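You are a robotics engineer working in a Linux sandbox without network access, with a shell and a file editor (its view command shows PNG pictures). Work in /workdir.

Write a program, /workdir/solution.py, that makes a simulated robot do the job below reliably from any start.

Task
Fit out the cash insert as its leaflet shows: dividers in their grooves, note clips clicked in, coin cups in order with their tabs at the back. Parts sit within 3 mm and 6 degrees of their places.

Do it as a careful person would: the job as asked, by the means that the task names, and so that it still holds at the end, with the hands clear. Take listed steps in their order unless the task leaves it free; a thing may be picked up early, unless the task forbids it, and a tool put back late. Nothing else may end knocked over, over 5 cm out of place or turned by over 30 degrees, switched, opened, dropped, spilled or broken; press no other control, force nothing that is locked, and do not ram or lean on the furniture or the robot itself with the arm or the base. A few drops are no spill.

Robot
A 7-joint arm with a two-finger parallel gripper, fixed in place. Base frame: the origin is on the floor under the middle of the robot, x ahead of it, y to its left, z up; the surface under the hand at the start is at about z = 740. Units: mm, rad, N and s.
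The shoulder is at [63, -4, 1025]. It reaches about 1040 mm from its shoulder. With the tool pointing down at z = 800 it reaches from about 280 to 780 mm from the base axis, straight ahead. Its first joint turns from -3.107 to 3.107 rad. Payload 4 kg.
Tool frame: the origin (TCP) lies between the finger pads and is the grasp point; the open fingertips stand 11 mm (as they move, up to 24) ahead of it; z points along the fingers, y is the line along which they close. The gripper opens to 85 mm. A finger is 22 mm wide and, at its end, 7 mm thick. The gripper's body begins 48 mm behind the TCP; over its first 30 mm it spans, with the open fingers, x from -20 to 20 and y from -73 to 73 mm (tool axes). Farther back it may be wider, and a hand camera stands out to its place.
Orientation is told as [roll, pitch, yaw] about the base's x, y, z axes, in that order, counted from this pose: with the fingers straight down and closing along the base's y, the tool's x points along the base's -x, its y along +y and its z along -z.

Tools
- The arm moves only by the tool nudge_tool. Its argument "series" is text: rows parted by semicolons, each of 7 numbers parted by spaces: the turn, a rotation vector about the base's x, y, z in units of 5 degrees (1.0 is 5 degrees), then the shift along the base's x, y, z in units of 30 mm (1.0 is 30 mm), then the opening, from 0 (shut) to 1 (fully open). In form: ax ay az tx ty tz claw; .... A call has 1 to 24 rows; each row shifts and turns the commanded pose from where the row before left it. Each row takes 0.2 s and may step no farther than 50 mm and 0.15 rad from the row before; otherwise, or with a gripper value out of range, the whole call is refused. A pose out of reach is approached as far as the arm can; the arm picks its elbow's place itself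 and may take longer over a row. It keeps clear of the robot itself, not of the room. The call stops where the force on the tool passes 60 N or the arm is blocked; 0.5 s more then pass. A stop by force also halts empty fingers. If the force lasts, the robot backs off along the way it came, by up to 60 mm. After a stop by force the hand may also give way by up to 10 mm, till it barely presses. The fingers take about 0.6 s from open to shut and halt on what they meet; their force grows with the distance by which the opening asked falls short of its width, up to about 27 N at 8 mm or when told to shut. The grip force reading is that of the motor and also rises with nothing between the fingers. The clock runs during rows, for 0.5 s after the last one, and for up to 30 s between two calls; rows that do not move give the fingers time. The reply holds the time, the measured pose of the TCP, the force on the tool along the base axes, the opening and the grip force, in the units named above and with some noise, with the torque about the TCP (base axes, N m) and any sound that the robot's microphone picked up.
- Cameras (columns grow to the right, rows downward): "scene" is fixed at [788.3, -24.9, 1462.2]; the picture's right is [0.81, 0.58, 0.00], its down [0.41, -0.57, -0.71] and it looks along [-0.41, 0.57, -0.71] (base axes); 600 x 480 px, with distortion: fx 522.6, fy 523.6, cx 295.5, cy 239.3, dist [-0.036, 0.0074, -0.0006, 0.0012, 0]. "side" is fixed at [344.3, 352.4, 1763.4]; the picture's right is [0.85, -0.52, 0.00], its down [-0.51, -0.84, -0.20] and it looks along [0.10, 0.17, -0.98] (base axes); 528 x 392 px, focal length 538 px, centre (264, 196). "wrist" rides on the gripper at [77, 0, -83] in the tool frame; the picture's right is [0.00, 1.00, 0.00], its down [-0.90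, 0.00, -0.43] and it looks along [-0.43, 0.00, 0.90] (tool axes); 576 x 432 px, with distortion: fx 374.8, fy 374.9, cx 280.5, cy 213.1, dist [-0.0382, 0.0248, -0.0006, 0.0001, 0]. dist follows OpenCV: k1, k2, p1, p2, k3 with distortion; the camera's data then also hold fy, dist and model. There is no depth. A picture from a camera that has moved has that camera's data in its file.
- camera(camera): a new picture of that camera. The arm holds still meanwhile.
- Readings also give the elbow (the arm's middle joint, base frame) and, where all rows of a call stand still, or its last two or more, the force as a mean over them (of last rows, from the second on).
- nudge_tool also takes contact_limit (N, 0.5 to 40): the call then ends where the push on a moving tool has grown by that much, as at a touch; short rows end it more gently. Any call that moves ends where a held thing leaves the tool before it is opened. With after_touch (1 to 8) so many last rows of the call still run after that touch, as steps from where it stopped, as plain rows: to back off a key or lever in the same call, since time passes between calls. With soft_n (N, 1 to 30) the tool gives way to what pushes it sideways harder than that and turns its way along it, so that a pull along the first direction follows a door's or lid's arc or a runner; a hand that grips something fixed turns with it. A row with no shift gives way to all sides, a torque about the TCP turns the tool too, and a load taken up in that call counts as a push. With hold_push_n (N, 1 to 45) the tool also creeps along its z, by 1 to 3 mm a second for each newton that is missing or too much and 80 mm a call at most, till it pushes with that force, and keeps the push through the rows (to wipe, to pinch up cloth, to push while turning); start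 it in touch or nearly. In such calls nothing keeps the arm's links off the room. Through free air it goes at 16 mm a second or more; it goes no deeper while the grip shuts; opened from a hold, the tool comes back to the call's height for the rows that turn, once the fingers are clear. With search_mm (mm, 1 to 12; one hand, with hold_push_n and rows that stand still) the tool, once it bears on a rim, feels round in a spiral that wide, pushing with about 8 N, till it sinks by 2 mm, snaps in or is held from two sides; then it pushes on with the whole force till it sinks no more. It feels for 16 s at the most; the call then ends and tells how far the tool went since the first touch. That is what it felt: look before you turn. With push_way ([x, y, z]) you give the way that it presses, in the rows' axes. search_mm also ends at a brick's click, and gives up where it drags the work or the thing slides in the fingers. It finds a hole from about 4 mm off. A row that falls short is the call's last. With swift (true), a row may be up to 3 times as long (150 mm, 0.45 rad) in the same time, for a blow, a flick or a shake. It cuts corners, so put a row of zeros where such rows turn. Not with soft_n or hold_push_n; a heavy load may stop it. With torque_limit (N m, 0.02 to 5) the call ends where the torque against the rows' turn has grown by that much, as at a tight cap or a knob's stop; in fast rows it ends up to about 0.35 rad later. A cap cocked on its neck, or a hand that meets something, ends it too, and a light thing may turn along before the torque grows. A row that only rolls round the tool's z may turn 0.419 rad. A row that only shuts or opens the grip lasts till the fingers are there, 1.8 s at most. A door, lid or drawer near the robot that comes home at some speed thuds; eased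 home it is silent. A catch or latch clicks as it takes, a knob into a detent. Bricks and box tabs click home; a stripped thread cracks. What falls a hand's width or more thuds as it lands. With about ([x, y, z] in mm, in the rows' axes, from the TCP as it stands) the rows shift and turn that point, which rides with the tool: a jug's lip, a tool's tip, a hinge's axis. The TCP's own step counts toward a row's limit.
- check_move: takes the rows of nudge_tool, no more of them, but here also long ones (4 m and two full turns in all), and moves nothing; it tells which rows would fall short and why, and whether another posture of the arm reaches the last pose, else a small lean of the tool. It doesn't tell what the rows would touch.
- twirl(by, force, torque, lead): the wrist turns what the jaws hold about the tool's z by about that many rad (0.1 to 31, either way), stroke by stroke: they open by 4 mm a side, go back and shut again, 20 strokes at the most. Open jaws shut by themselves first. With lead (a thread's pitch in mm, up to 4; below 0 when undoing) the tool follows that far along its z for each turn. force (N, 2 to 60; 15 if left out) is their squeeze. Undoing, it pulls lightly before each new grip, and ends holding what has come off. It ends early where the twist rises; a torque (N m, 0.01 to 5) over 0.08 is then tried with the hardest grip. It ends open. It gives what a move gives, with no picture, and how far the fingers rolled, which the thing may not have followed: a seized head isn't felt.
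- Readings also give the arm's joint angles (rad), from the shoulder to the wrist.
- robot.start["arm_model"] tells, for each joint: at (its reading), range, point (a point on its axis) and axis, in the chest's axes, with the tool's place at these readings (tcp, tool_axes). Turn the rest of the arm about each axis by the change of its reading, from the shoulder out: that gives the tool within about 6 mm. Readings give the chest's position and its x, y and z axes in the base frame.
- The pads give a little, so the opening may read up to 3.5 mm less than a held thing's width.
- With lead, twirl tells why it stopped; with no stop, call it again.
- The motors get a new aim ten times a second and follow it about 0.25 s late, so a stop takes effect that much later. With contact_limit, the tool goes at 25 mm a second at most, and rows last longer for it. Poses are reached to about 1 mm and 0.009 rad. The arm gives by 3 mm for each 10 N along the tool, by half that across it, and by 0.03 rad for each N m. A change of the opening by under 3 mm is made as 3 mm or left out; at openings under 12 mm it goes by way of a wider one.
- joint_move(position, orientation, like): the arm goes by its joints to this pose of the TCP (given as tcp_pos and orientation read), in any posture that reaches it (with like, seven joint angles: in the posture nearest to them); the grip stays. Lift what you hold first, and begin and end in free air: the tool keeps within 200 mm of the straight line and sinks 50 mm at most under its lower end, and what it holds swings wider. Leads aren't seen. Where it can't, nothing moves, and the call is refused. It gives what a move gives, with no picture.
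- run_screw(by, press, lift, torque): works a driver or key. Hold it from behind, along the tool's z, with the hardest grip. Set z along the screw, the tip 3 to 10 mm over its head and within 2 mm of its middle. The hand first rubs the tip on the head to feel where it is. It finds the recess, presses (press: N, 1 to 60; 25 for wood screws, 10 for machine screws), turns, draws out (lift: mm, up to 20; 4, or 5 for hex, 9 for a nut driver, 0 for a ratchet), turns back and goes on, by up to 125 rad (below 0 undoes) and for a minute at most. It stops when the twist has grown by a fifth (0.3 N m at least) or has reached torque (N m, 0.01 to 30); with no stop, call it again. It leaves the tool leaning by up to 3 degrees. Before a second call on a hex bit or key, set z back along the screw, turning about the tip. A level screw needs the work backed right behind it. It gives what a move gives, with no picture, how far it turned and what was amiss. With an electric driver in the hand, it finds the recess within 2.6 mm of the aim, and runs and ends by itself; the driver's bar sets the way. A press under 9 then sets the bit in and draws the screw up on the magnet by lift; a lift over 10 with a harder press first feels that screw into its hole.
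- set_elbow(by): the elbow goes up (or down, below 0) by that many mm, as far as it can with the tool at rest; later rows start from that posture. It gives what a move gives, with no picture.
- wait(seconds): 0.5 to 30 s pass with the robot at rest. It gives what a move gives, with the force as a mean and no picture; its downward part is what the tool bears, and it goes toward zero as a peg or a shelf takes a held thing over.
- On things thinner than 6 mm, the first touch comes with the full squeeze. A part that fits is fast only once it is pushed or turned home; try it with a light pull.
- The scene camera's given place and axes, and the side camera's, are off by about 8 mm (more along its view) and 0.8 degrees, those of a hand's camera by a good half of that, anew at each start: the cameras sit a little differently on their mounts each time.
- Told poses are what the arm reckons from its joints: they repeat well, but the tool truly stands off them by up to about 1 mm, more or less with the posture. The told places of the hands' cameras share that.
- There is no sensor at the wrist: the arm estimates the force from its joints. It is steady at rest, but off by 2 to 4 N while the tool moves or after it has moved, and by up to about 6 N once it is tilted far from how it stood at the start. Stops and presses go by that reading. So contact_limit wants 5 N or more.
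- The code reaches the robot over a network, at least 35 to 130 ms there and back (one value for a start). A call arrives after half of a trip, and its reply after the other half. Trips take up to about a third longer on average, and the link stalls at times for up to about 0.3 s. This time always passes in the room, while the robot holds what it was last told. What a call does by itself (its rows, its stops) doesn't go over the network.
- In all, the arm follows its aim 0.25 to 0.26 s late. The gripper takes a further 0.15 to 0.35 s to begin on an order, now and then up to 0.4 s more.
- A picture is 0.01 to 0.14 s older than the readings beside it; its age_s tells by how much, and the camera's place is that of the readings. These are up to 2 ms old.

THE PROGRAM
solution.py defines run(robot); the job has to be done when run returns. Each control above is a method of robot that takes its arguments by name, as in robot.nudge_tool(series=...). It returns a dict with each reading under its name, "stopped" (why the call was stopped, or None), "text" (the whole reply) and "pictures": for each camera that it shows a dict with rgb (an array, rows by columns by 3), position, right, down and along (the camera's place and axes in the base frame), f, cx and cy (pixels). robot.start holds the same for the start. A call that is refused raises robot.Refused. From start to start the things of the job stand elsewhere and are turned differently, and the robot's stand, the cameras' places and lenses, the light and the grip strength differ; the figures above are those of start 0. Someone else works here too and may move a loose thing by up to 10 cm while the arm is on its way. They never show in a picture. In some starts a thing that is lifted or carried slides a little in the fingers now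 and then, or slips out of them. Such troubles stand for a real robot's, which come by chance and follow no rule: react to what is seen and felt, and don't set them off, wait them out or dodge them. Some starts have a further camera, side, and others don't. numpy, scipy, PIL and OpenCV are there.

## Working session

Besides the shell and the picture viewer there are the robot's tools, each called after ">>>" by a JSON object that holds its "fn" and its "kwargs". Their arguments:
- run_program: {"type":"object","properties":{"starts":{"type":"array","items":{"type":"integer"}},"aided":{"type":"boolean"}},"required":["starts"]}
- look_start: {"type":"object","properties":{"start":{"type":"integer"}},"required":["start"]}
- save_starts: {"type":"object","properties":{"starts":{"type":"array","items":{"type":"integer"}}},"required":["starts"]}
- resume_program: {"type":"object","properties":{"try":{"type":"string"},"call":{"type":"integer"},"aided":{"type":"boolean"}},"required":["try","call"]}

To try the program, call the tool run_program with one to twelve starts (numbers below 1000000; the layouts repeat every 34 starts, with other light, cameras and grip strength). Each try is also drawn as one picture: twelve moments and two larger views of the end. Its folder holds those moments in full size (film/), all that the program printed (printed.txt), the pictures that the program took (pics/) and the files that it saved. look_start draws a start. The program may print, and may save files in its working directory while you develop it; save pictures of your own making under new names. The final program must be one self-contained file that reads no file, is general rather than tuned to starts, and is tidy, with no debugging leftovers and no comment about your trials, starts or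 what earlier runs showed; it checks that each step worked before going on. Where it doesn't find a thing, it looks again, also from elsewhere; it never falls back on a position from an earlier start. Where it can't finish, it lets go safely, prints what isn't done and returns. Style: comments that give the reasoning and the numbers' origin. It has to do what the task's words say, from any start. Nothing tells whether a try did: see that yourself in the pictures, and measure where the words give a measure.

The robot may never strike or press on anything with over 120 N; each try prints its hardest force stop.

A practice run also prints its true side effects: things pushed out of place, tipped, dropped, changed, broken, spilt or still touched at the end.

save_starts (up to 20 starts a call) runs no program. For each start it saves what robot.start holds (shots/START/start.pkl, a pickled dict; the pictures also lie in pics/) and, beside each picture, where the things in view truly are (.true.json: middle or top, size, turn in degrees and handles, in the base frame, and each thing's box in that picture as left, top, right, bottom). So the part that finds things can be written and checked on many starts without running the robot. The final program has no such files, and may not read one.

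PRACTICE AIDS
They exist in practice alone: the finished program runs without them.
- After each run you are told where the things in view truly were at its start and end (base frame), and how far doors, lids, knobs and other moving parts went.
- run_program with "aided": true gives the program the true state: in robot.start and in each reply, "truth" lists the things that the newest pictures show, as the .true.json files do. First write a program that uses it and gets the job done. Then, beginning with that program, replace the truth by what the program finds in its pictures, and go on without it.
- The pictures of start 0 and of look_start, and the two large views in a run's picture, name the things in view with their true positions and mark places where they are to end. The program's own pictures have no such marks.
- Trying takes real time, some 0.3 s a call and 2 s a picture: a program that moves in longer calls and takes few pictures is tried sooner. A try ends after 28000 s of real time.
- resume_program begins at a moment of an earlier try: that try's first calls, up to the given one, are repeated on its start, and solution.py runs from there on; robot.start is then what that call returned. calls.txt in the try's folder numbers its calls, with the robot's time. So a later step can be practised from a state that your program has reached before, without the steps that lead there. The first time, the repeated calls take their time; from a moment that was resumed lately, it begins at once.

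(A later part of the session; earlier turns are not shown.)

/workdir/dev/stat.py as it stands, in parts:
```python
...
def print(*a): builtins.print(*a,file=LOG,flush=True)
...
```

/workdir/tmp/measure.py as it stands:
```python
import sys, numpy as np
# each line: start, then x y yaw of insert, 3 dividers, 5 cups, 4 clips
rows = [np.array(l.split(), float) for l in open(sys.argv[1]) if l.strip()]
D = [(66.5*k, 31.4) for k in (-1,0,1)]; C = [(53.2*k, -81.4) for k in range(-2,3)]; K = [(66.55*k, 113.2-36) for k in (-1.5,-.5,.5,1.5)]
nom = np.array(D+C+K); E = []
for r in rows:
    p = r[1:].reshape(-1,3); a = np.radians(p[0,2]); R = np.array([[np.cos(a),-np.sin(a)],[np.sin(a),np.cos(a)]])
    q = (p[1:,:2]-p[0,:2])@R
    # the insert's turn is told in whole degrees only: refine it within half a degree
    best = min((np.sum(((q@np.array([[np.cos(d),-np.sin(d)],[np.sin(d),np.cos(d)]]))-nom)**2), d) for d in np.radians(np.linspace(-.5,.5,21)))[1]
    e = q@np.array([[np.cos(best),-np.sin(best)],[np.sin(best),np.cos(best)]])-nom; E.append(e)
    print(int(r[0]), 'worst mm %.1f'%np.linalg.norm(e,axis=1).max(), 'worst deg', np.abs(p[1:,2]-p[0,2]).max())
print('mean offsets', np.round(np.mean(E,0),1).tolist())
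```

>>> {"fn": "run_program", "kwargs": {"starts": [210,211,212,213,214,215,216,217,218,219,220]}}

```text
start 210: the program ran to its end; ended at 479 s after 349 calls; force stops 0; side effects: none; picture: runs/033_start210/film.png
truly, at the start (base frame, mm): spare cash insert middle [393.0, 473.0, 760.0], turned -43.0 degrees; note divider middle [585.0, 351.0, 769.0], turned -40.0 degrees; note divider middle [622.0, 320.0, 769.0], turned -40.0 degrees; note divider middle [659.0, 289.0, 769.0], turned -40.0 degrees; coin cup middle [89.0, 600.0, 769.0], turned -49.0 degrees; coin cup middle [243.0, 734.0, 769.0], turned -49.0 degrees; coin cup middle [220.0, 608.0, 769.0], turned -49.0 degrees; coin cup middle [141.0, 540.0, 769.0], turned -49.0 degrees; coin cup middle [167.0, 668.0, 769.0], turned -49.0 degrees; note clip middle [483.0, 247.0, 770.0], turned -40.0 degrees; note clip middle [513.0, 221.0, 770.0], turned -40.0 degrees; note clip middle [544.0, 195.0, 770.0], turned -40.0 degrees; note clip middle [575.0, 170.0, 770.0], turned -40.0 degrees; narrow parts tray middle [571.0, 258.0, 759.0], turned -40.0 degrees
truly, at the end (base frame, mm): spare cash insert middle [393.0, 473.0, 760.0], turned -43.0 degrees; note divider middle [365.0, 541.0, 771.0], turned -43.0 degrees; note divider middle [414.0, 497.0, 771.0], turned -43.0 degrees; note divider middle [463.0, 450.0, 771.0], turned -43.0 degrees; coin cup middle [259.0, 486.0, 771.0], turned -43.0 degrees; coin cup middle [298.0, 449.0, 771.0], turned -43.0 degrees; coin cup middle [338.0, 414.0, 771.0], turned -43.0 degrees; coin cup middle [377.0, 377.0, 771.0], turned -42.0 degrees; coin cup middle [416.0, 341.0, 771.0], turned -43.0 degrees; note clip middle [372.0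, 597.0, 774.0], turned -43.0 degrees; note clip middle [421.0, 552.0, 774.0], turned -43.0 degrees; note clip middle [470.0, 507.0, 774.0], turned -43.0 degrees; note clip middle [518.0, 462.0, 774.0], turned -43.0 degrees; narrow parts tray middle [194.0, 638.0, 746.0], turned -49.0 degrees; cash insert leaflet middle [664.0, 681.0, 873.0], turned -49.0 degrees; narrow parts tray middle [571.0, 258.0, 759.0], turned -40.0 degrees
truly, parts that move: minus key slides from 0 (shut) to 3 (open) mm: -0 at the start, -0 to -0 on the way, -0 at the end; void key slides from 0 (shut) to 3 (open) mm: -0 at the start, -0 to -0 on the way, -0 at the end
The insert is fitted out.

start 211: the program ran to its end; ended at 490 s after 363 calls; force stops 0; side effects: none; picture: runs/033_start211/film.png
truly, at the start (base frame, mm): spare cash insert middle [272.0, 491.0, 760.0], turned -50.0 degrees; note divider middle [488.0, 377.0, 769.0], turned -40.0 degrees; note divider middle [524.0, 346.0, 769.0], turned -40.0 degrees; note divider middle [561.0, 315.0, 769.0], turned -40.0 degrees; coin cup middle [-19.0, 622.0, 769.0], turned -45.0 degrees; coin cup middle [126.0, 765.0, 769.0], turned -45.0 degrees; coin cup middle [111.0, 638.0, 769.0], turned -45.0 degrees; coin cup middle [37.0, 565.0, 769.0], turned -45.0 degrees; coin cup middle [55.0, 695.0, 769.0], turned -45.0 degrees; note clip middle [385.0, 274.0, 770.0], turned -40.0 degrees; note clip middle [415.0, 248.0, 770.0], turned -40.0 degrees; note clip middle [446.0, 222.0, 770.0], turned -40.0 degrees; note clip middle [476.0, 196.0, 770.0], turned -40.0 degrees; narrow parts tray middle [473.0, 285.0, 759.0], turned -40.0 degrees
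truly, at the end (base frame, mm): spare cash insert middle [272.0, 491.0, 760.0], turned -50.0 degrees; note divider middle [253.0, 563.0, 771.0], turned -50.0 degrees; note divider middle [296.0, 512.0, 771.0], turned -50.0 degrees; note divider middle [339.0, 462.0, 771.0], turned -49.0 degrees; coin cup middle [140.0, 521.0, 771.0], turned -50.0 degrees; coin cup middle [174.0, 479.0, 771.0], turned -49.0 degrees; coin cup middle [210.0, 439.0, 771.0], turned -49.0 degrees; coin cup middle [245.0, 398.0, 771.0], turned -49.0 degrees; coin cup middle [278.0, 358.0, 771.0], turned -50.0 degrees; note clip middle [265.0, 617.0, 774.0], turned -50.0 degrees; note clip middle [309.0, 567.0, 774.0], turned -50.0 degrees; note clip middle [352.0, 516.0, 774.0], turned -49.0 degrees; note clip middle [395.0, 465.0, 774.0], turned -50.0 degrees; narrow parts tray middle [83.0, 666.0, 746.0], turned -45.0 degrees; cash insert leaflet middle [543.0, 640.0, 873.0], turned -48.0 degrees
The insert is fitted out.

start 212: the program ran to its end; ended at 469 s after 349 calls; force stops 0; side effects: none; picture: runs/033_start212/film.png
truly, at the start (base frame, mm): spare cash insert middle [364.0, 375.0, 760.0], turned -43.0 degrees; note divider middle [602.0, 303.0, 769.0], turned -40.0 degrees; note divider middle [639.0, 272.0, 769.0], turned -40.0 degrees; note divider middle [675.0, 241.0, 769.0], turned -40.0 degrees; coin cup middle [89.0, 543.0, 769.0], turned -47.0 degrees; coin cup middle [237.0, 683.0, 769.0], turned -47.0 degrees; coin cup middle [219.0, 556.0, 769.0], turned -47.0 degrees; coin cup middle [143.0, 485.0, 769.0], turned -47.0 degrees; coin cup middle [164.0, 614.0, 769.0], turned -47.0 degrees; note clip middle [499.0, 199.0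, 770.0], turned -40.0 degrees; note clip middle [530.0, 173.0, 770.0], turned -40.0 degrees; note clip middle [561.0, 148.0, 770.0], turned -40.0 degrees; note clip middle [591.0, 122.0, 770.0], turned -40.0 degrees; narrow parts tray middle [192.0, 585.0, 746.0], turned -47.0 degrees
truly, at the end (base frame, mm): spare cash insert middle [364.0, 375.0, 760.0], turned -43.0 degrees; note divider middle [337.0, 443.0, 771.0], turned -43.0 degrees; note divider middle [386.0, 398.0, 771.0], turned -43.0 degrees; note divider middle [434.0, 352.0, 771.0], turned -43.0 degrees; coin cup middle [231.0, 388.0, 771.0], turned -43.0 degrees; coin cup middle [269.0, 352.0, 771.0], turned -44.0 degrees; coin cup middle [308.0, 316.0, 771.0], turned -43.0 degrees; coin cup middle [346.0, 279.0, 771.0], turned -43.0 degrees; coin cup middle [385.0, 242.0, 771.0], turned -43.0 degrees; note clip middle [344.0, 500.0, 774.0], turned -44.0 degrees; note clip middle [392.0, 454.0, 774.0], turned -44.0 degrees; note clip middle [441.0, 408.0, 774.0], turned -43.0 degrees; note clip middle [489.0, 363.0, 774.0], turned -44.0 degrees; narrow parts tray middle [192.0, 585.0, 746.0], turned -47.0 degrees; cash insert leaflet middle [570.0, 654.0, 873.0], turned -51.0 degrees; narrow parts tray middle [587.0, 211.0, 759.0], turned -40.0 degrees
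The insert is fitted out.

start 213: the program ran to its end; ended at 466 s after 349 calls; force stops 0; side effects: none; picture: runs/033_start213/film.png
truly, at the start (base frame, mm): spare cash insert middle [381.0, 451.0, 760.0], turned -39.0 degrees; note divider middle [544.0, 315.0, 769.0], turned -41.0 degrees; note divider middle [580.0, 283.0, 769.0], turned -41.0 degrees; note divider middle [617.0, 252.0, 769.0], turned -41.0 degrees; coin cup middle [93.0, 598.0, 769.0], turned -45.0 degrees; coin cup middle [238.0, 743.0, 769.0], turned -45.0 degrees; coin cup middle [224.0, 615.0, 769.0], turned -45.0 degrees; coin cup middle [150.0, 542.0, 769.0], turned -45.0 degrees; coin cup middle [167.0, 672.0, 769.0], turned -45.0 degrees; note clip middle [440.0, 212.0, 770.0], turned -41.0 degrees; note clip middle [470.0, 186.0, 770.0], turned -41.0 degrees; note clip middle [501.0, 160.0, 770.0], turned -41.0 degrees; note clip middle [531.0, 134.0, 770.0], turned -41.0 degrees; narrow parts tray middle [195.0, 644.0, 746.0], turned -45.0 degrees
truly, at the end (base frame, mm): spare cash insert middle [381.0, 451.0, 760.0], turned -39.0 degrees; note divider middle [350.0, 518.0, 771.0], turned -39.0 degrees; note divider middle [401.0, 476.0, 771.0], turned -39.0 degrees; note divider middle [452.0, 433.0, 771.0], turned -39.0 degrees; coin cup middle [246.0, 456.0, 771.0], turned -40.0 degrees; coin cup middle [288.0, 422.0, 771.0], turned -39.0 degrees; coin cup middle [329.0, 388.0, 771.0], turned -40.0 degrees; coin cup middle [370.0, 354.0, 771.0], turned -40.0 degrees; coin cup middle [412.0, 320.0, 771.0], turned -39.0 degrees; note clip middle [352.0, 574.0, 774.0], turned -39.0 degrees; note clip middle [404.0, 532.0, 774.0],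 turned -39.0 degrees; note clip middle [455.0, 490.0, 774.0], turned -39.0 degrees; note clip middle [507.0, 448.0, 774.0], turned -39.0 degrees; narrow parts tray middle [195.0, 644.0, 746.0], turned -45.0 degrees; cash insert leaflet middle [629.0, 612.0, 873.0], turned -47.0 degrees; narrow parts tray middle [528.0, 223.0, 759.0], turned -41.0 degrees
truly, parts that move: minus key slides from 0 (shut) to 3 (open) mm: -0 at the start, -0 to -0 on the way, -0 at the end
The insert is fitted out.

start 214: the program ran to its end; ended at 497 s after 352 calls; force stops 0; side effects: none; picture: runs/033_start214/film.png
truly, at the start (base frame, mm): spare cash insert middle [376.0, 447.0, 760.0], turned -47.0 degrees; note divider middle [642.0, 376.0, 769.0], turned -48.0 degrees; note divider middle [674.0, 340.0, 769.0], turned -48.0 degrees; note divider middle [706.0, 304.0, 769.0], turned -48.0 degrees; coin cup middle [94.0, 613.0, 769.0], turned -42.0 degrees; coin cup middle [230.0, 764.0, 769.0], turned -42.0 degrees; coin cup middle [223.0, 636.0, 769.0], turned -42.0 degrees; coin cup middle [153.0, 559.0, 769.0], turned -42.0 degrees; coin cup middle [163.0, 690.0, 769.0], turned -42.0 degrees; note clip middle [526.0, 288.0, 770.0], turned -48.0 degrees; note clip middle [552.0, 258.0, 770.0], turned -48.0 degrees; note clip middle [579.0, 228.0, 770.0], turned -48.0 degrees; note clip middle [606.0, 198.0, 770.0], turned -48.0 degrees; narrow parts tray middle [615.0, 287.0, 759.0], turned -48.0 degrees
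truly, at the end (base frame, mm): spare cash insert middle [376.0, 447.0, 760.0], turned -47.0 degrees; note divider middle [355.0, 518.0, 771.0], turned -47.0 degrees; note divider middle [399.0, 468.0, 771.0], turned -47.0 degrees; note divider middle [445.0, 420.0, 771.0], turned -47.0 degrees; coin cup middle [244.0, 470.0, 771.0], turned -47.0 degrees; coin cup middle [281.0, 430.0, 771.0], turned -46.0 degrees; coin cup middle [317.0, 391.0, 771.0], turned -47.0 degrees; coin cup middle [353.0, 353.0, 771.0], turned -47.0 degrees; coin cup middle [389.0, 314.0, 771.0], turned -47.0 degrees; note clip middle [365.0, 573.0, 774.0], turned -47.0 degrees; note clip middle [410.0, 524.0, 774.0], turned -47.0 degrees; note clip middle [455.0, 475.0, 774.0], turned -47.0 degrees; note clip middle [501.0, 427.0, 774.0], turned -47.0 degrees; narrow parts tray middle [193.0, 663.0, 746.0], turned -42.0 degrees; cash insert leaflet middle [662.0, 669.0, 873.0], turned -43.0 degrees; narrow parts tray middle [615.0, 286.0, 759.0], turned -48.0 degrees
The insert is fitted out.

start 215: the program ran to its end; ended at 478 s after 349 calls; force stops 0; side effects: none; picture: runs/033_start215/film.png
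truly, at the start (base frame, mm): spare cash insert middle [314.0, 452.0, 760.0], turned -45.0 degrees; note divider middle [524.0, 353.0, 769.0], turned -46.0 degrees; note divider middle [557.0, 318.0, 769.0], turned -46.0 degrees; note divider middle [590.0, 283.0, 769.0], turned -46.0 degrees; coin cup middle [29.0, 623.0, 769.0], turned -55.0 degrees; coin cup middle [196.0, 740.0, 769.0], turned -55.0 degrees; coin cup middle [160.0, 617.0, 769.0], turned -55.0 degrees; coin cup middle [75.0, 558.0, 769.0], turned -55.0 degrees; coin cup middle [114.0, 683.0, 769.0], turned -55.0 degrees; note clip middle [410.0, 262.0, 770.0], turned -47.0 degrees; note clip middle [437.0, 232.0, 770.0], turned -46.0 degrees; note clip middle [465.0, 203.0, 770.0], turned -46.0 degrees; note clip middle [493.0, 174.0, 770.0], turned -46.0 degrees; narrow parts tray middle [499.0, 263.0, 759.0], turned -46.0 degrees
truly, at the end (base frame, mm): spare cash insert middle [314.0, 450.0, 760.0], turned -45.0 degrees; note divider middle [289.0, 520.0, 771.0], turned -45.0 degrees; note divider middle [336.0, 472.0, 771.0], turned -45.0 degrees; note divider middle [383.0, 425.0, 771.0], turned -45.0 degrees; coin cup middle [180.0, 468.0, 771.0], turned -45.0 degrees; coin cup middle [220.0, 430.0, 771.0], turned -44.0 degrees; coin cup middle [257.0, 393.0, 771.0], turned -45.0 degrees; coin cup middle [294.0, 355.0, 771.0], turned -45.0 degrees; coin cup middle [333.0, 318.0, 771.0], turned -45.0 degrees; note clip middle [298.0, 575.0, 774.0], turned -45.0 degrees; note clip middle [345.0, 528.0, 774.0], turned -44.0 degrees; note clip middle [392.0, 482.0, 774.0], turned -45.0 degrees; note clip middle [439.0, 435.0, 774.0], turned -45.0 degrees; narrow parts tray middle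 [137.0, 650.0, 746.0], turned -55.0 degrees; cash insert leaflet middle [434.0, 759.0, 873.0], turned -45.0 degrees; narrow parts tray middle [499.0, 263.0, 759.0], turned -46.0 degrees
truly, parts that move: minus key slides from 0 (shut) to 3 (open) mm: -0 at the start, -0 to -0 on the way, -0 at the end; escape key slides from 0 (shut) to 3 (open) mm: -0 at the start, -0 to -0 on the way, -0 at the end
The insert is fitted out.

start 216: the program ran to its end; ended at 465 s after 349 calls; force stops 0; side effects: none; picture: runs/033_start216/film.png
truly, at the start (base frame, mm): spare cash insert middle [278.0, 417.0, 760.0], turned -41.0 degrees; note divider middle [490.0, 304.0, 769.0], turned -46.0 degrees; note divider middle [523.0, 269.0, 769.0], turned -46.0 degrees; note divider middle [556.0, 234.0, 769.0], turned -46.0 degrees; coin cup middle [-23.0, 557.0, 769.0], turned -49.0 degrees; coin cup middle [132.0, 691.0, 769.0], turned -49.0 degrees; coin cup middle [108.0, 565.0, 769.0], turned -49.0 degrees; coin cup middle [30.0, 497.0, 769.0], turned -49.0 degrees; coin cup middle [56.0, 625.0, 769.0], turned -49.0 degrees; note clip middle [377.0, 213.0, 770.0], turned -47.0 degrees; note clip middle [404.0, 183.0, 770.0], turned -46.0 degrees; note clip middle [432.0, 154.0, 770.0], turned -46.0 degrees; note clip middle [459.0, 125.0, 770.0], turned -46.0 degrees; narrow parts tray middle [465.0, 214.0, 759.0], turned -46.0 degrees; cash insert leaflet middle [514.0, 619.0, 873.0], turned -43.0 degrees
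truly, at the end (base frame, mm): spare cash insert middle [277.0, 417.0, 760.0], turned -41.0 degrees; note divider middle [247.0, 483.0, 771.0], turned -41.0 degrees; note divider middle [298.0, 441.0, 771.0], turned -41.0 degrees; note divider middle [349.0, 398.0, 771.0], turned -41.0 degrees; coin cup middle [144.0, 425.0, 771.0], turned -41.0 degrees; coin cup middle [184.0, 390.0, 771.0], turned -41.0 degrees; coin cup middle [224.0, 354.0, 771.0], turned -41.0 degrees; coin cup middle [265.0, 321.0, 771.0], turned -41.0 degrees; coin cup middle [306.0, 285.0, 771.0], turned -40.0 degrees; note clip middle [252.0, 540.0, 774.0], turned -41.0 degrees; note clip middle [302.0, 497.0, 774.0], turned -41.0 degrees; note clip middle [353.0, 454.0, 774.0], turned -41.0 degrees; note clip middle [403.0, 410.0, 774.0], turned -41.0 degrees; narrow parts tray middle [82.0, 595.0, 746.0], turned -49.0 degrees; cash insert leaflet middle [514.0, 619.0, 873.0], turned -43.0 degrees; narrow parts tray middle [465.0, 214.0, 759.0], turned -46.0 degrees
The insert is fitted out.

start 217: the program ran to its end; ended at 493 s after 363 calls; force stops 0; side effects: none; picture: runs/033_start217/film.png
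truly, at the start (base frame, mm): spare cash insert middle [404.0, 402.0, 760.0], turned -48.0 degrees; note divider middle [647.0, 340.0, 769.0], turned -41.0 degrees; note divider middle [683.0, 308.0, 769.0], turned -41.0 degrees; note divider middle [719.0, 277.0, 769.0], turned -41.0 degrees; coin cup middle [163.0, 572.0, 769.0], turned -45.0 degrees; coin cup middle [308.0, 715.0, 769.0], turned -45.0 degrees; coin cup middle [293.0, 588.0, 769.0], turned -45.0 degrees; coin cup middle [219.0, 515.0, 769.0], turned -45.0 degrees; coin cup middle [237.0, 645.0, 769.0], turned -45.0 degrees; note clip middle [542.0, 238.0, 770.0], turned -41.0 degrees; note clip middle [572.0, 211.0, 770.0], turned -41.0 degrees; note clip middle [603.0, 185.0, 770.0], turned -41.0 degrees; note clip middle [633.0, 159.0, 770.0], turned -41.0 degrees; narrow parts tray middle [630.0, 248.0, 759.0], turned -41.0 degrees; narrow parts tray middle [265.0, 617.0, 746.0], turned -45.0 degrees
truly, at the end (base frame, mm): spare cash insert middle [404.0, 402.0, 760.0], turned -48.0 degrees; note divider middle [383.0, 472.0, 771.0], turned -48.0 degrees; note divider middle [428.0, 423.0, 771.0], turned -48.0 degrees; note divider middle [472.0, 373.0, 771.0], turned -48.0 degrees; coin cup middle [273.0, 426.0, 771.0], turned -48.0 degrees; coin cup middle [308.0, 386.0, 771.0], turned -48.0 degrees; coin cup middle [344.0, 347.0, 771.0], turned -48.0 degrees; coin cup middle [379.0, 307.0, 771.0], turned -48.0 degrees; coin cup middle [417.0, 268.0, 771.0], turned -48.0 degrees; note clip middle [394.0, 527.0, 774.0], turned -48.0 degrees; note clip middle [439.0, 478.0, 774.0], turned -48.0 degrees; note clip middle [484.0, 429.0, 774.0], turned -48.0 degrees; note clip middle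 [528.0, 380.0, 774.0], turned -48.0 degrees; narrow parts tray middle [265.0, 617.0, 746.0], turned -45.0 degrees; cash insert leaflet middle [716.0, 609.0, 873.0], turned -35.0 degrees; narrow parts tray middle [630.0, 248.0, 759.0], turned -41.0 degrees
The insert is fitted out.

start 218: the program ran to its end; ended at 476 s after 349 calls; force stops 0; side effects: none; picture: runs/033_start218/film.png
truly, at the start (base frame, mm): spare cash insert middle [366.0, 369.0, 760.0], turned -44.0 degrees; note divider middle [599.0, 294.0, 769.0], turned -49.0 degrees; note divider middle [630.0, 258.0, 769.0], turned -49.0 degrees; note divider middle [662.0, 222.0, 769.0], turned -49.0 degrees; coin cup middle [95.0, 509.0, 769.0], turned -37.0 degrees; coin cup middle [218.0, 671.0, 769.0], turned -37.0 degrees; coin cup middle [221.0, 543.0, 769.0], turned -37.0 degrees; coin cup middle [158.0, 461.0, 769.0], turned -37.0 degrees; coin cup middle [158.0, 592.0, 769.0], turned -37.0 degrees; note clip middle [481.0, 208.0, 770.0], turned -49.0 degrees; note clip middle [508.0, 177.0, 770.0], turned -49.0 degrees; note clip middle [534.0, 147.0, 770.0], turned -49.0 degrees; note clip middle [561.0, 117.0, 770.0], turned -49.0 degrees; narrow parts tray middle [189.0, 568.0, 746.0], turned -37.0 degrees
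truly, at the end (base frame, mm): spare cash insert middle [366.0, 369.0, 760.0], turned -44.0 degrees; note divider middle [340.0, 439.0, 771.0], turned -44.0 degrees; note divider middle [387.0, 392.0, 771.0], turned -44.0 degrees; note divider middle [435.0, 346.0, 771.0], turned -44.0 degrees; coin cup middle [232.0, 385.0, 771.0], turned -44.0 degrees; coin cup middle [272.0, 348.0, 771.0], turned -44.0 degrees; coin cup middle [309.0, 311.0, 771.0], turned -45.0 degrees; coin cup middle [347.0, 274.0, 771.0], turned -44.0 degrees; coin cup middle [385.0, 236.0, 771.0], turned -43.0 degrees; note clip middle [348.0, 494.0, 774.0], turned -44.0 degrees; note clip middle [396.0, 448.0, 774.0], turned -44.0 degrees; note clip middle [443.0, 402.0, 774.0], turned -44.0 degrees; note clip middle [491.0, 355.0, 774.0], turned -44.0 degrees; narrow parts tray middle [189.0, 568.0, 746.0], turned -37.0 degrees; cash insert leaflet middle [690.0, 534.0, 873.0], turned -46.0 degrees; narrow parts tray middle [570.0, 206.0, 759.0], turned -49.0 degrees
The insert is fitted out.

start 219: the program ran to its end; ended at 500 s after 361 calls; force stops 0; side effects: none; picture: runs/033_start219/film.png
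truly, at the start (base frame, mm): spare cash insert middle [487.0, 481.0, 760.0], turned -49.0 degrees; note divider middle [667.0, 337.0, 769.0], turned -46.0 degrees; note divider middle [700.0, 302.0, 769.0], turned -46.0 degrees; note divider middle [733.0, 268.0, 769.0], turned -46.0 degrees; coin cup middle [181.0, 629.0, 769.0], turned -46.0 degrees; coin cup middle [327.0, 771.0, 769.0], turned -46.0 degrees; coin cup middle [311.0, 644.0, 769.0], turned -46.0 degrees; coin cup middle [237.0, 572.0, 769.0], turned -46.0 degrees; coin cup middle [255.0, 702.0, 769.0], turned -46.0 degrees; note clip middle [554.0, 245.0, 770.0], turned -46.0 degrees; note clip middle [581.0, 216.0, 770.0], turned -46.0 degrees; note clip middle [609.0, 187.0, 770.0], turned -46.0 degrees; note clip middle [637.0, 158.0, 770.0], turned -46.0 degrees; drawer lock key middle [484.0, -240.0, 828.0], turned to 0.0 degrees (shut 0.0, open 90.0); coin middle [573.0, -264.0, 821.0], turned 81.0 degrees; coin middle [517.0, -283.0, 821.0], turned -58.0 degrees
truly, at the end (base frame, mm): spare cash insert middle [487.0, 481.0, 760.0], turned -49.0 degrees; note divider middle [467.0, 552.0, 771.0], turned -49.0 degrees; note divider middle [511.0, 502.0, 771.0], turned -49.0 degrees; note divider middle [554.0, 451.0, 771.0], turned -49.0 degrees; coin cup middle [355.0, 507.0, 771.0], turned -48.0 degrees; coin cup middle [389.0, 468.0, 771.0], turned -49.0 degrees; coin cup middle [425.0, 426.0, 771.0], turned -48.0 degrees; coin cup middle [461.0, 388.0, 771.0], turned -49.0 degrees; coin cup middle [496.0, 347.0, 771.0], turned -49.0 degrees; note clip middle [479.0, 607.0, 774.0], turned -48.0 degrees; note clip middle [523.0, 557.0, 774.0], turned -49.0 degrees; note clip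 middle [567.0, 507.0, 774.0], turned -49.0 degrees; note clip middle [610.0, 457.0, 774.0], turned -49.0 degrees; narrow parts tray middle [283.0, 673.0, 746.0], turned -46.0 degrees; cash insert leaflet middle [763.0, 617.0, 873.0], turned -44.0 degrees; narrow parts tray middle [642.0, 248.0, 759.0], turned -46.0 degrees
truly, parts that move: drawer lock key turns from 0 (shut) to 90 (open) degrees: 0 at the start, 0 to 0 on the way, 0 at the end
The insert is fitted out.

start 220: the program ran to its end; ended at 524 s after 349 calls; force stops 0; side effects: none; picture: runs/033_start220/film.png
truly, at the start (base frame, mm): spare cash insert middle [484.0, 402.0, 760.0], turned -144.0 degrees; note divider middle [672.0, 291.0, 769.0], turned -43.0 degrees; note divider middle [707.0, 258.0, 769.0], turned -43.0 degrees; note divider middle [742.0, 225.0, 769.0], turned -43.0 degrees; coin cup middle [190.0, 541.0, 769.0], turned -46.0 degrees; coin cup middle [337.0, 682.0, 769.0], turned -46.0 degrees; coin cup middle [321.0, 555.0, 769.0], turned -46.0 degrees; coin cup middle [246.0, 483.0, 769.0], turned -46.0 degrees; coin cup middle [265.0, 613.0, 769.0], turned -46.0 degrees; note clip middle [564.0, 192.0, 770.0], turned -43.0 degrees; note clip middle [594.0, 165.0, 770.0], turned -43.0 degrees; note clip middle [623.0, 138.0, 770.0], turned -43.0 degrees; note clip middle [652.0, 110.0, 770.0], turned -43.0 degrees; narrow parts tray middle [293.0, 584.0, 746.0], turned -46.0 degrees
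truly, at the end (base frame, mm): spare cash insert middle [484.0, 402.0, 760.0], turned -144.0 degrees; note divider middle [556.0, 416.0, 771.0], turned -144.0 degrees; note divider middle [502.0, 376.0, 771.0], turned -144.0 degrees; note divider middle [447.0, 338.0, 771.0], turned -144.0 degrees; coin cup middle [522.0, 531.0, 771.0], turned -144.0 degrees; coin cup middle [479.0, 500.0, 771.0], turned -143.0 degrees; coin cup middle [436.0, 469.0, 771.0], turned -144.0 degrees; coin cup middle [392.0, 437.0, 771.0], turned -144.0 degrees; coin cup middle [350.0, 406.0, 771.0], turned -145.0 degrees; note clip middle [610.0, 398.0, 774.0], turned -144.0 degrees; note clip middle [556.0, 359.0, 774.0], turned -144.0 degrees; note clip middle [502.0, 320.0, 774.0], turned -144.0 degrees; note clip middle [448.0, 281.0, 774.0], turned -144.0 degrees; cash insert leaflet middle [718.0, 589.0, 873.0], turned -46.0 degrees; narrow parts tray middle [293.0, 584.0, 746.0], turned -46.0 degrees; narrow parts tray middle [652.0, 200.0, 759.0], turned -43.0 degrees
The insert is fitted out.
```

```bash
cd /workdir; cat > tmp/m33.txt <<'E'
210 393 473 -43 365 541 -43 414 497 -43 463 450 -43 259 486 -43 298 449 -43 338 414 -43 377 377 -42 416 341 -43 372 597 -43 421 552 -43 470 507 -43 518 462 -43
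211 272 491 -50 253 563 -50 296 512 -50 339 462 -49 140 521 -50 174 479 -49 210 439 -49 245 398 -49 278 358 -50 265 617 -50 309 567 -50 352 516 -49 395 465 -50
212 364 375 -43 337 443 -43 386 398 -43 434 352 -43 231 388 -43 269 352 -44 308 316 -43 346 279 -43 385 242 -43 344 500 -44 392 454 -44 441 408 -43 489 363 -44
213 381 451 -39 350 518 -39 401 476 -39 452 433 -39 246 456 -40 288 422 -39 329 388 -40 370 354 -40 412 320 -39 352 574 -39 404 532 -39 455 490 -39 507 448 -39
214 376 447 -47 355 518 -47 399 468 -47 445 420 -47 244 470 -47 281 430 -46 317 391 -47 353 353 -47 389 314 -47 365 573 -47 410 524 -47 455 475 -47 501 427 -47
215 314 450 -45 289 520 -45 336 472 -45 383 425 -45 180 468 -45 220 430 -44 257 393 -45 294 355 -45 333 318 -45 298 575 -45 345 528 -44 392 482 -45 439 435 -45
216 277 417 -41 247 483 -41 298 441 -41 349 398 -41 144 425 -41 184 390 -41 224 354 -41 265 321 -41 306 285 -40 252 540 -41 302 497 -41 353 454 -41 403 410 -41
217 404 402 -48 383 472 -48 428 423 -48 472 373 -48 273 426 -48 308 386 -48 344 347 -48 379 307 -48 417 268 -48 394 527 -48 439 478 -48 484 429 -48 528 380 -48
218 366 369 -44 340 439 -44 387 392 -44 435 346 -44 232 385 -44 272 348 -44 309 311 -45 347 274 -44 385 236 -43 348 494 -44 396 448 -44 443 402 -44 491 355 -44
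219 487 481 -49 467 552 -49 511 502 -49 554 451 -49 355 507 -48 389 468 -49 425 426 -48 461 388 -49 496 347 -49 479 607 -48 523 557 -49 567 507 -49 610 457 -49
220 484 402 -144 556 416 -144 502 376 -144 447 338 -144 522 531 -144 479 500 -143 436 469 -144 392 437 -144 350 406 -145 610 398 -144 556 359 -144 502 320 -144 448 281 -144
E
python3 tmp/measure.py tmp/m33.txt; ls runs/033_start211/pics | head -5; cat runs/033_start211/pics/$(ls runs/033_start211/pics | grep json | head -1) | head -c 700; echo
cat > tmp/seq.py <<'E'
import sys, glob, difflib
def seq(d): return [l.split()[3][0] for l in open(d+'/calls.txt')]
ref = seq('runs/033_start210')
print(''.join(ref))
for d in sorted(glob.glob('runs/03[123]_start*')):
    s = seq(d)
    if s == ref: continue
    ops = [(i1, ''.join(ref[i1:i2]), j1+1, ''.join(s[j1:j2])) for t,i1,i2,j1,j2 in difflib.SequenceMatcher(None, ref, s, autojunk=False).get_opcodes() if t!='equal']
    print(d[-3:], len(s), ops)
E
python3 tmp/seq.py
```

```text
210 worst mm 1.0 worst deg 1.0
211 worst mm 1.9 worst deg 1.0
212 worst mm 1.0 worst deg 1.0
213 worst mm 1.3 worst deg 1.0
214 worst mm 1.6 worst deg 1.0
215 worst mm 1.4 worst deg 1.0
216 worst mm 1.5 worst deg 1.0
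217 worst mm 1.7 worst deg 0.0
218 worst mm 1.1 worst deg 1.0
219 worst mm 1.8 worst deg 1.0
220 worst mm 1.5 worst deg 1.0
mean offsets [[-0.1, 0.3], [-0.0, 0.3], [0.1, -0.1], [-0.5, -0.1], [-0.1, -0.2], [-0.0, -0.1], [-0.1, -0.1], [0.2, -0.0], [0.0, -0.2], [-0.0, -0.0], [-0.1, 0.0], [-0.3, -0.1]]
000_scene.json
000_scene.png
000_side.json
000_side.png
000_wrist.json
{"position": [544.5, -223.4, 1377.5], "right": [0.9339, 0.3576, 0.0], "down": [0.2206, -0.5762, -0.787], "along": [-0.2814, 0.735, -0.617], "f": 542.1, "cx": 295.5, "cy": 239.3, "fy": 543.1, "dist": [-0.036, 0.0074, -0.0006, 0.0012, 0], "model": "radial", "age_s": 0.031}
ncncncncncncncncncncncncnnncnnncnnnnnnnnnnncncncncncnnncnnncnnnnnnnnnnncncncncncnnncnnncnnnnnnnnnnncncncncncnnncnnncnncnnnnnnncncncncncnnncnnncnncnnnnnnncncncncncnnncnnncnncnnnnnnncncncncncnnncnnncnncnnnnnnncncncncncnnncnnncnncnncnnnncncncncncnnncnnncnncnncnnnncncncncncnnncnnncnncnncnnnncncncncncnnncnnncnncnncnnnncncncncncnnncnnncnncnncnnnncncncnc
187 350 [(119, '', 120, 'n')]
188 352 [(0, '', 1, 'nnj')]
190 369 [(2, '', 3, 'nnj'), (146, '', 150, 'n'), (331, '', 336, 'nncncncncnnncnnn')]
191 350 [(146, '', 147, 'n')]
192 352 [(29, '', 30, 'nnc')]
193 357 [(244, '', 245, 'cncncncn')]
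194 357 [(271, '', 272, 'cncncncn')]
196 360 [(2, '', 3, 'nnj'), (298, '', 302, 'cncncncn')]
198 354 [(0, '', 1, 'n'), (57, '', 59, 'nnc'), (173, '', 178, 'n')]
199 366 [(180, '', 181, 'n'), (277, '', 279, 'nncncncncnnncnnn')]
200 357 [(244, '', 245, 'cncncncn')]
201 360 [(57, '', 58, 'nnc'), (244, '', 248, 'cncncncn')]
202 353 [(2, '', 3, 'nnj'), (119, '', 123, 'n')]
203 352 [(85, '', 86, 'nnc')]
204 359 [(96, '', 97, 'cnnnnnnnn'), (119, '', 129, 'n')]
205 355 [(57, '', 58, 'nnc'), (263, '', 267, 'njn')]
207 354 [(0, '', 1, 'ncnc'), (119, '', 124, 'n')]
211 363 [(327, '', 328, 'nnnncncncncnnn')]
214 352 [(57, '', 58, 'nnc')]
217 363 [(273, '', 274, 'nnnncncncncnnn')]
219 361 [(0, '', 1, 'n'), (29, '', 31, 'nnc'), (271, '', 276, 'cncncncn')]
```

```bash
cd /workdir; cat > tmp/mont2.py <<'E'
import glob, cv2, numpy as np
rows=[]
for d,a,b in (('031_start190',326,352),('032_start199',269,295),('033_start211',319,345),('033_start217',265,291),('031_start194',263,289)):
    calls=[l.split() for l in open(f'runs/{d}/calls.txt')]
    cams=[int(c[0]) for c in calls if c[3]=='camera']
    pics=sorted(p for p in glob.glob(f'runs/{d}/pics/*wrist.png'))[1:]
    assert len(pics)==len(cams),(len(pics),len(cams))
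    ims=[]
    for n,p in zip(cams,pics):
        if a<=n<=b and len(ims)<8:
            im=cv2.resize(cv2.imread(p),(240,180)); cv2.putText(im,f'{d[-3:]} #{n}',(4,14),0,0.5,(0,255,255),1); ims.append(im)
    ims+=[np.zeros((180,240,3),np.uint8)]*(8-len(ims))
    rows.append(np.hstack(ims))
cv2.imwrite('tmp/m_extra.png',np.vstack(rows))
E
python3 tmp/mont2.py
```

```text
(no output)
```

View /workdir/tmp/m_extra.png

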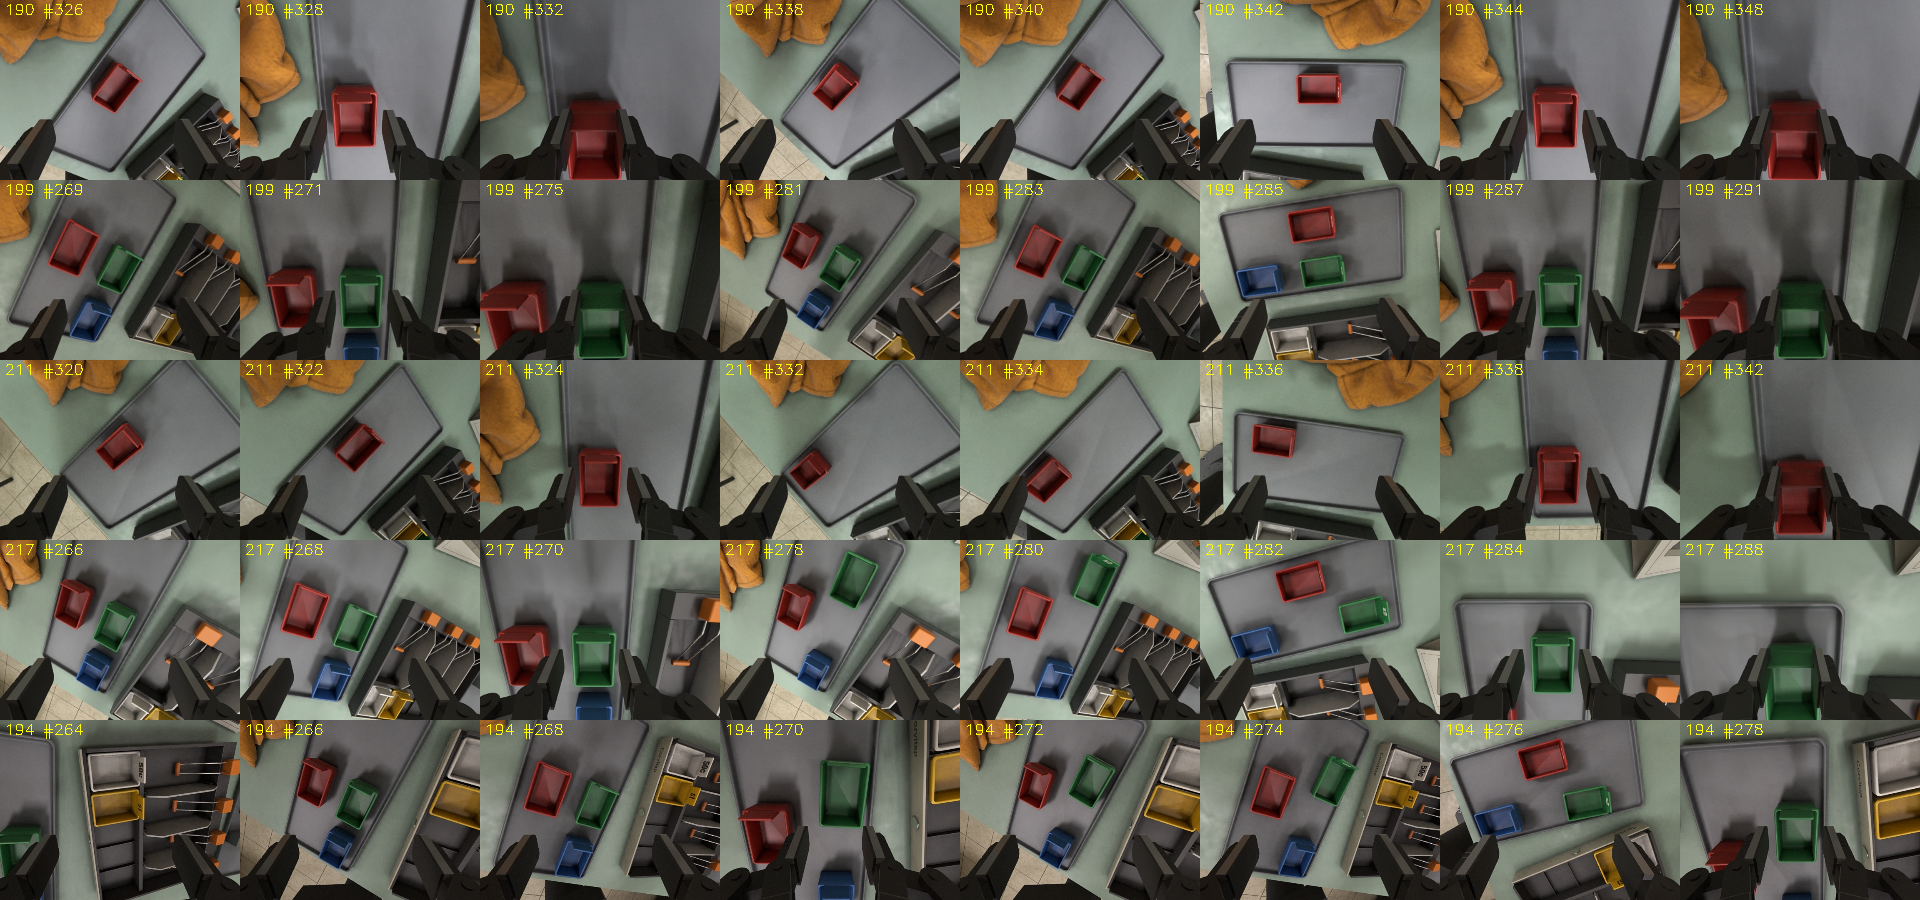

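```bash
cd /workdir; for r in 031_start187 032_start199 033_start220; do cmp solution.py runs/$r/solution.py && echo same; done; grep -n -i 'start [0-9]\|trial\|#D\|pickle\|truth\|debug' solution.py; grep -n '^import\|^from' solution.py; cat runs/03[123]_start*/printed.txt | sort | uniq -c
```

```text
same
same
same
442:TRIALS = np.random.default_rng(0).normal(size=(3000, 6)) * np.linspace(0, 1, 3000)[:, None] ** 0.3
457:        motions = TRIALS @ np.linalg.cholesky(likely).T
8:from collections import namedtuple
9:from itertools import product
11:import cv2
12:import numpy as np
13:from numpy.linalg import inv
14:from scipy.ndimage import gaussian_filter
15:from scipy.spatial.transform import Rotation
     34 The insert is fitted out.
```

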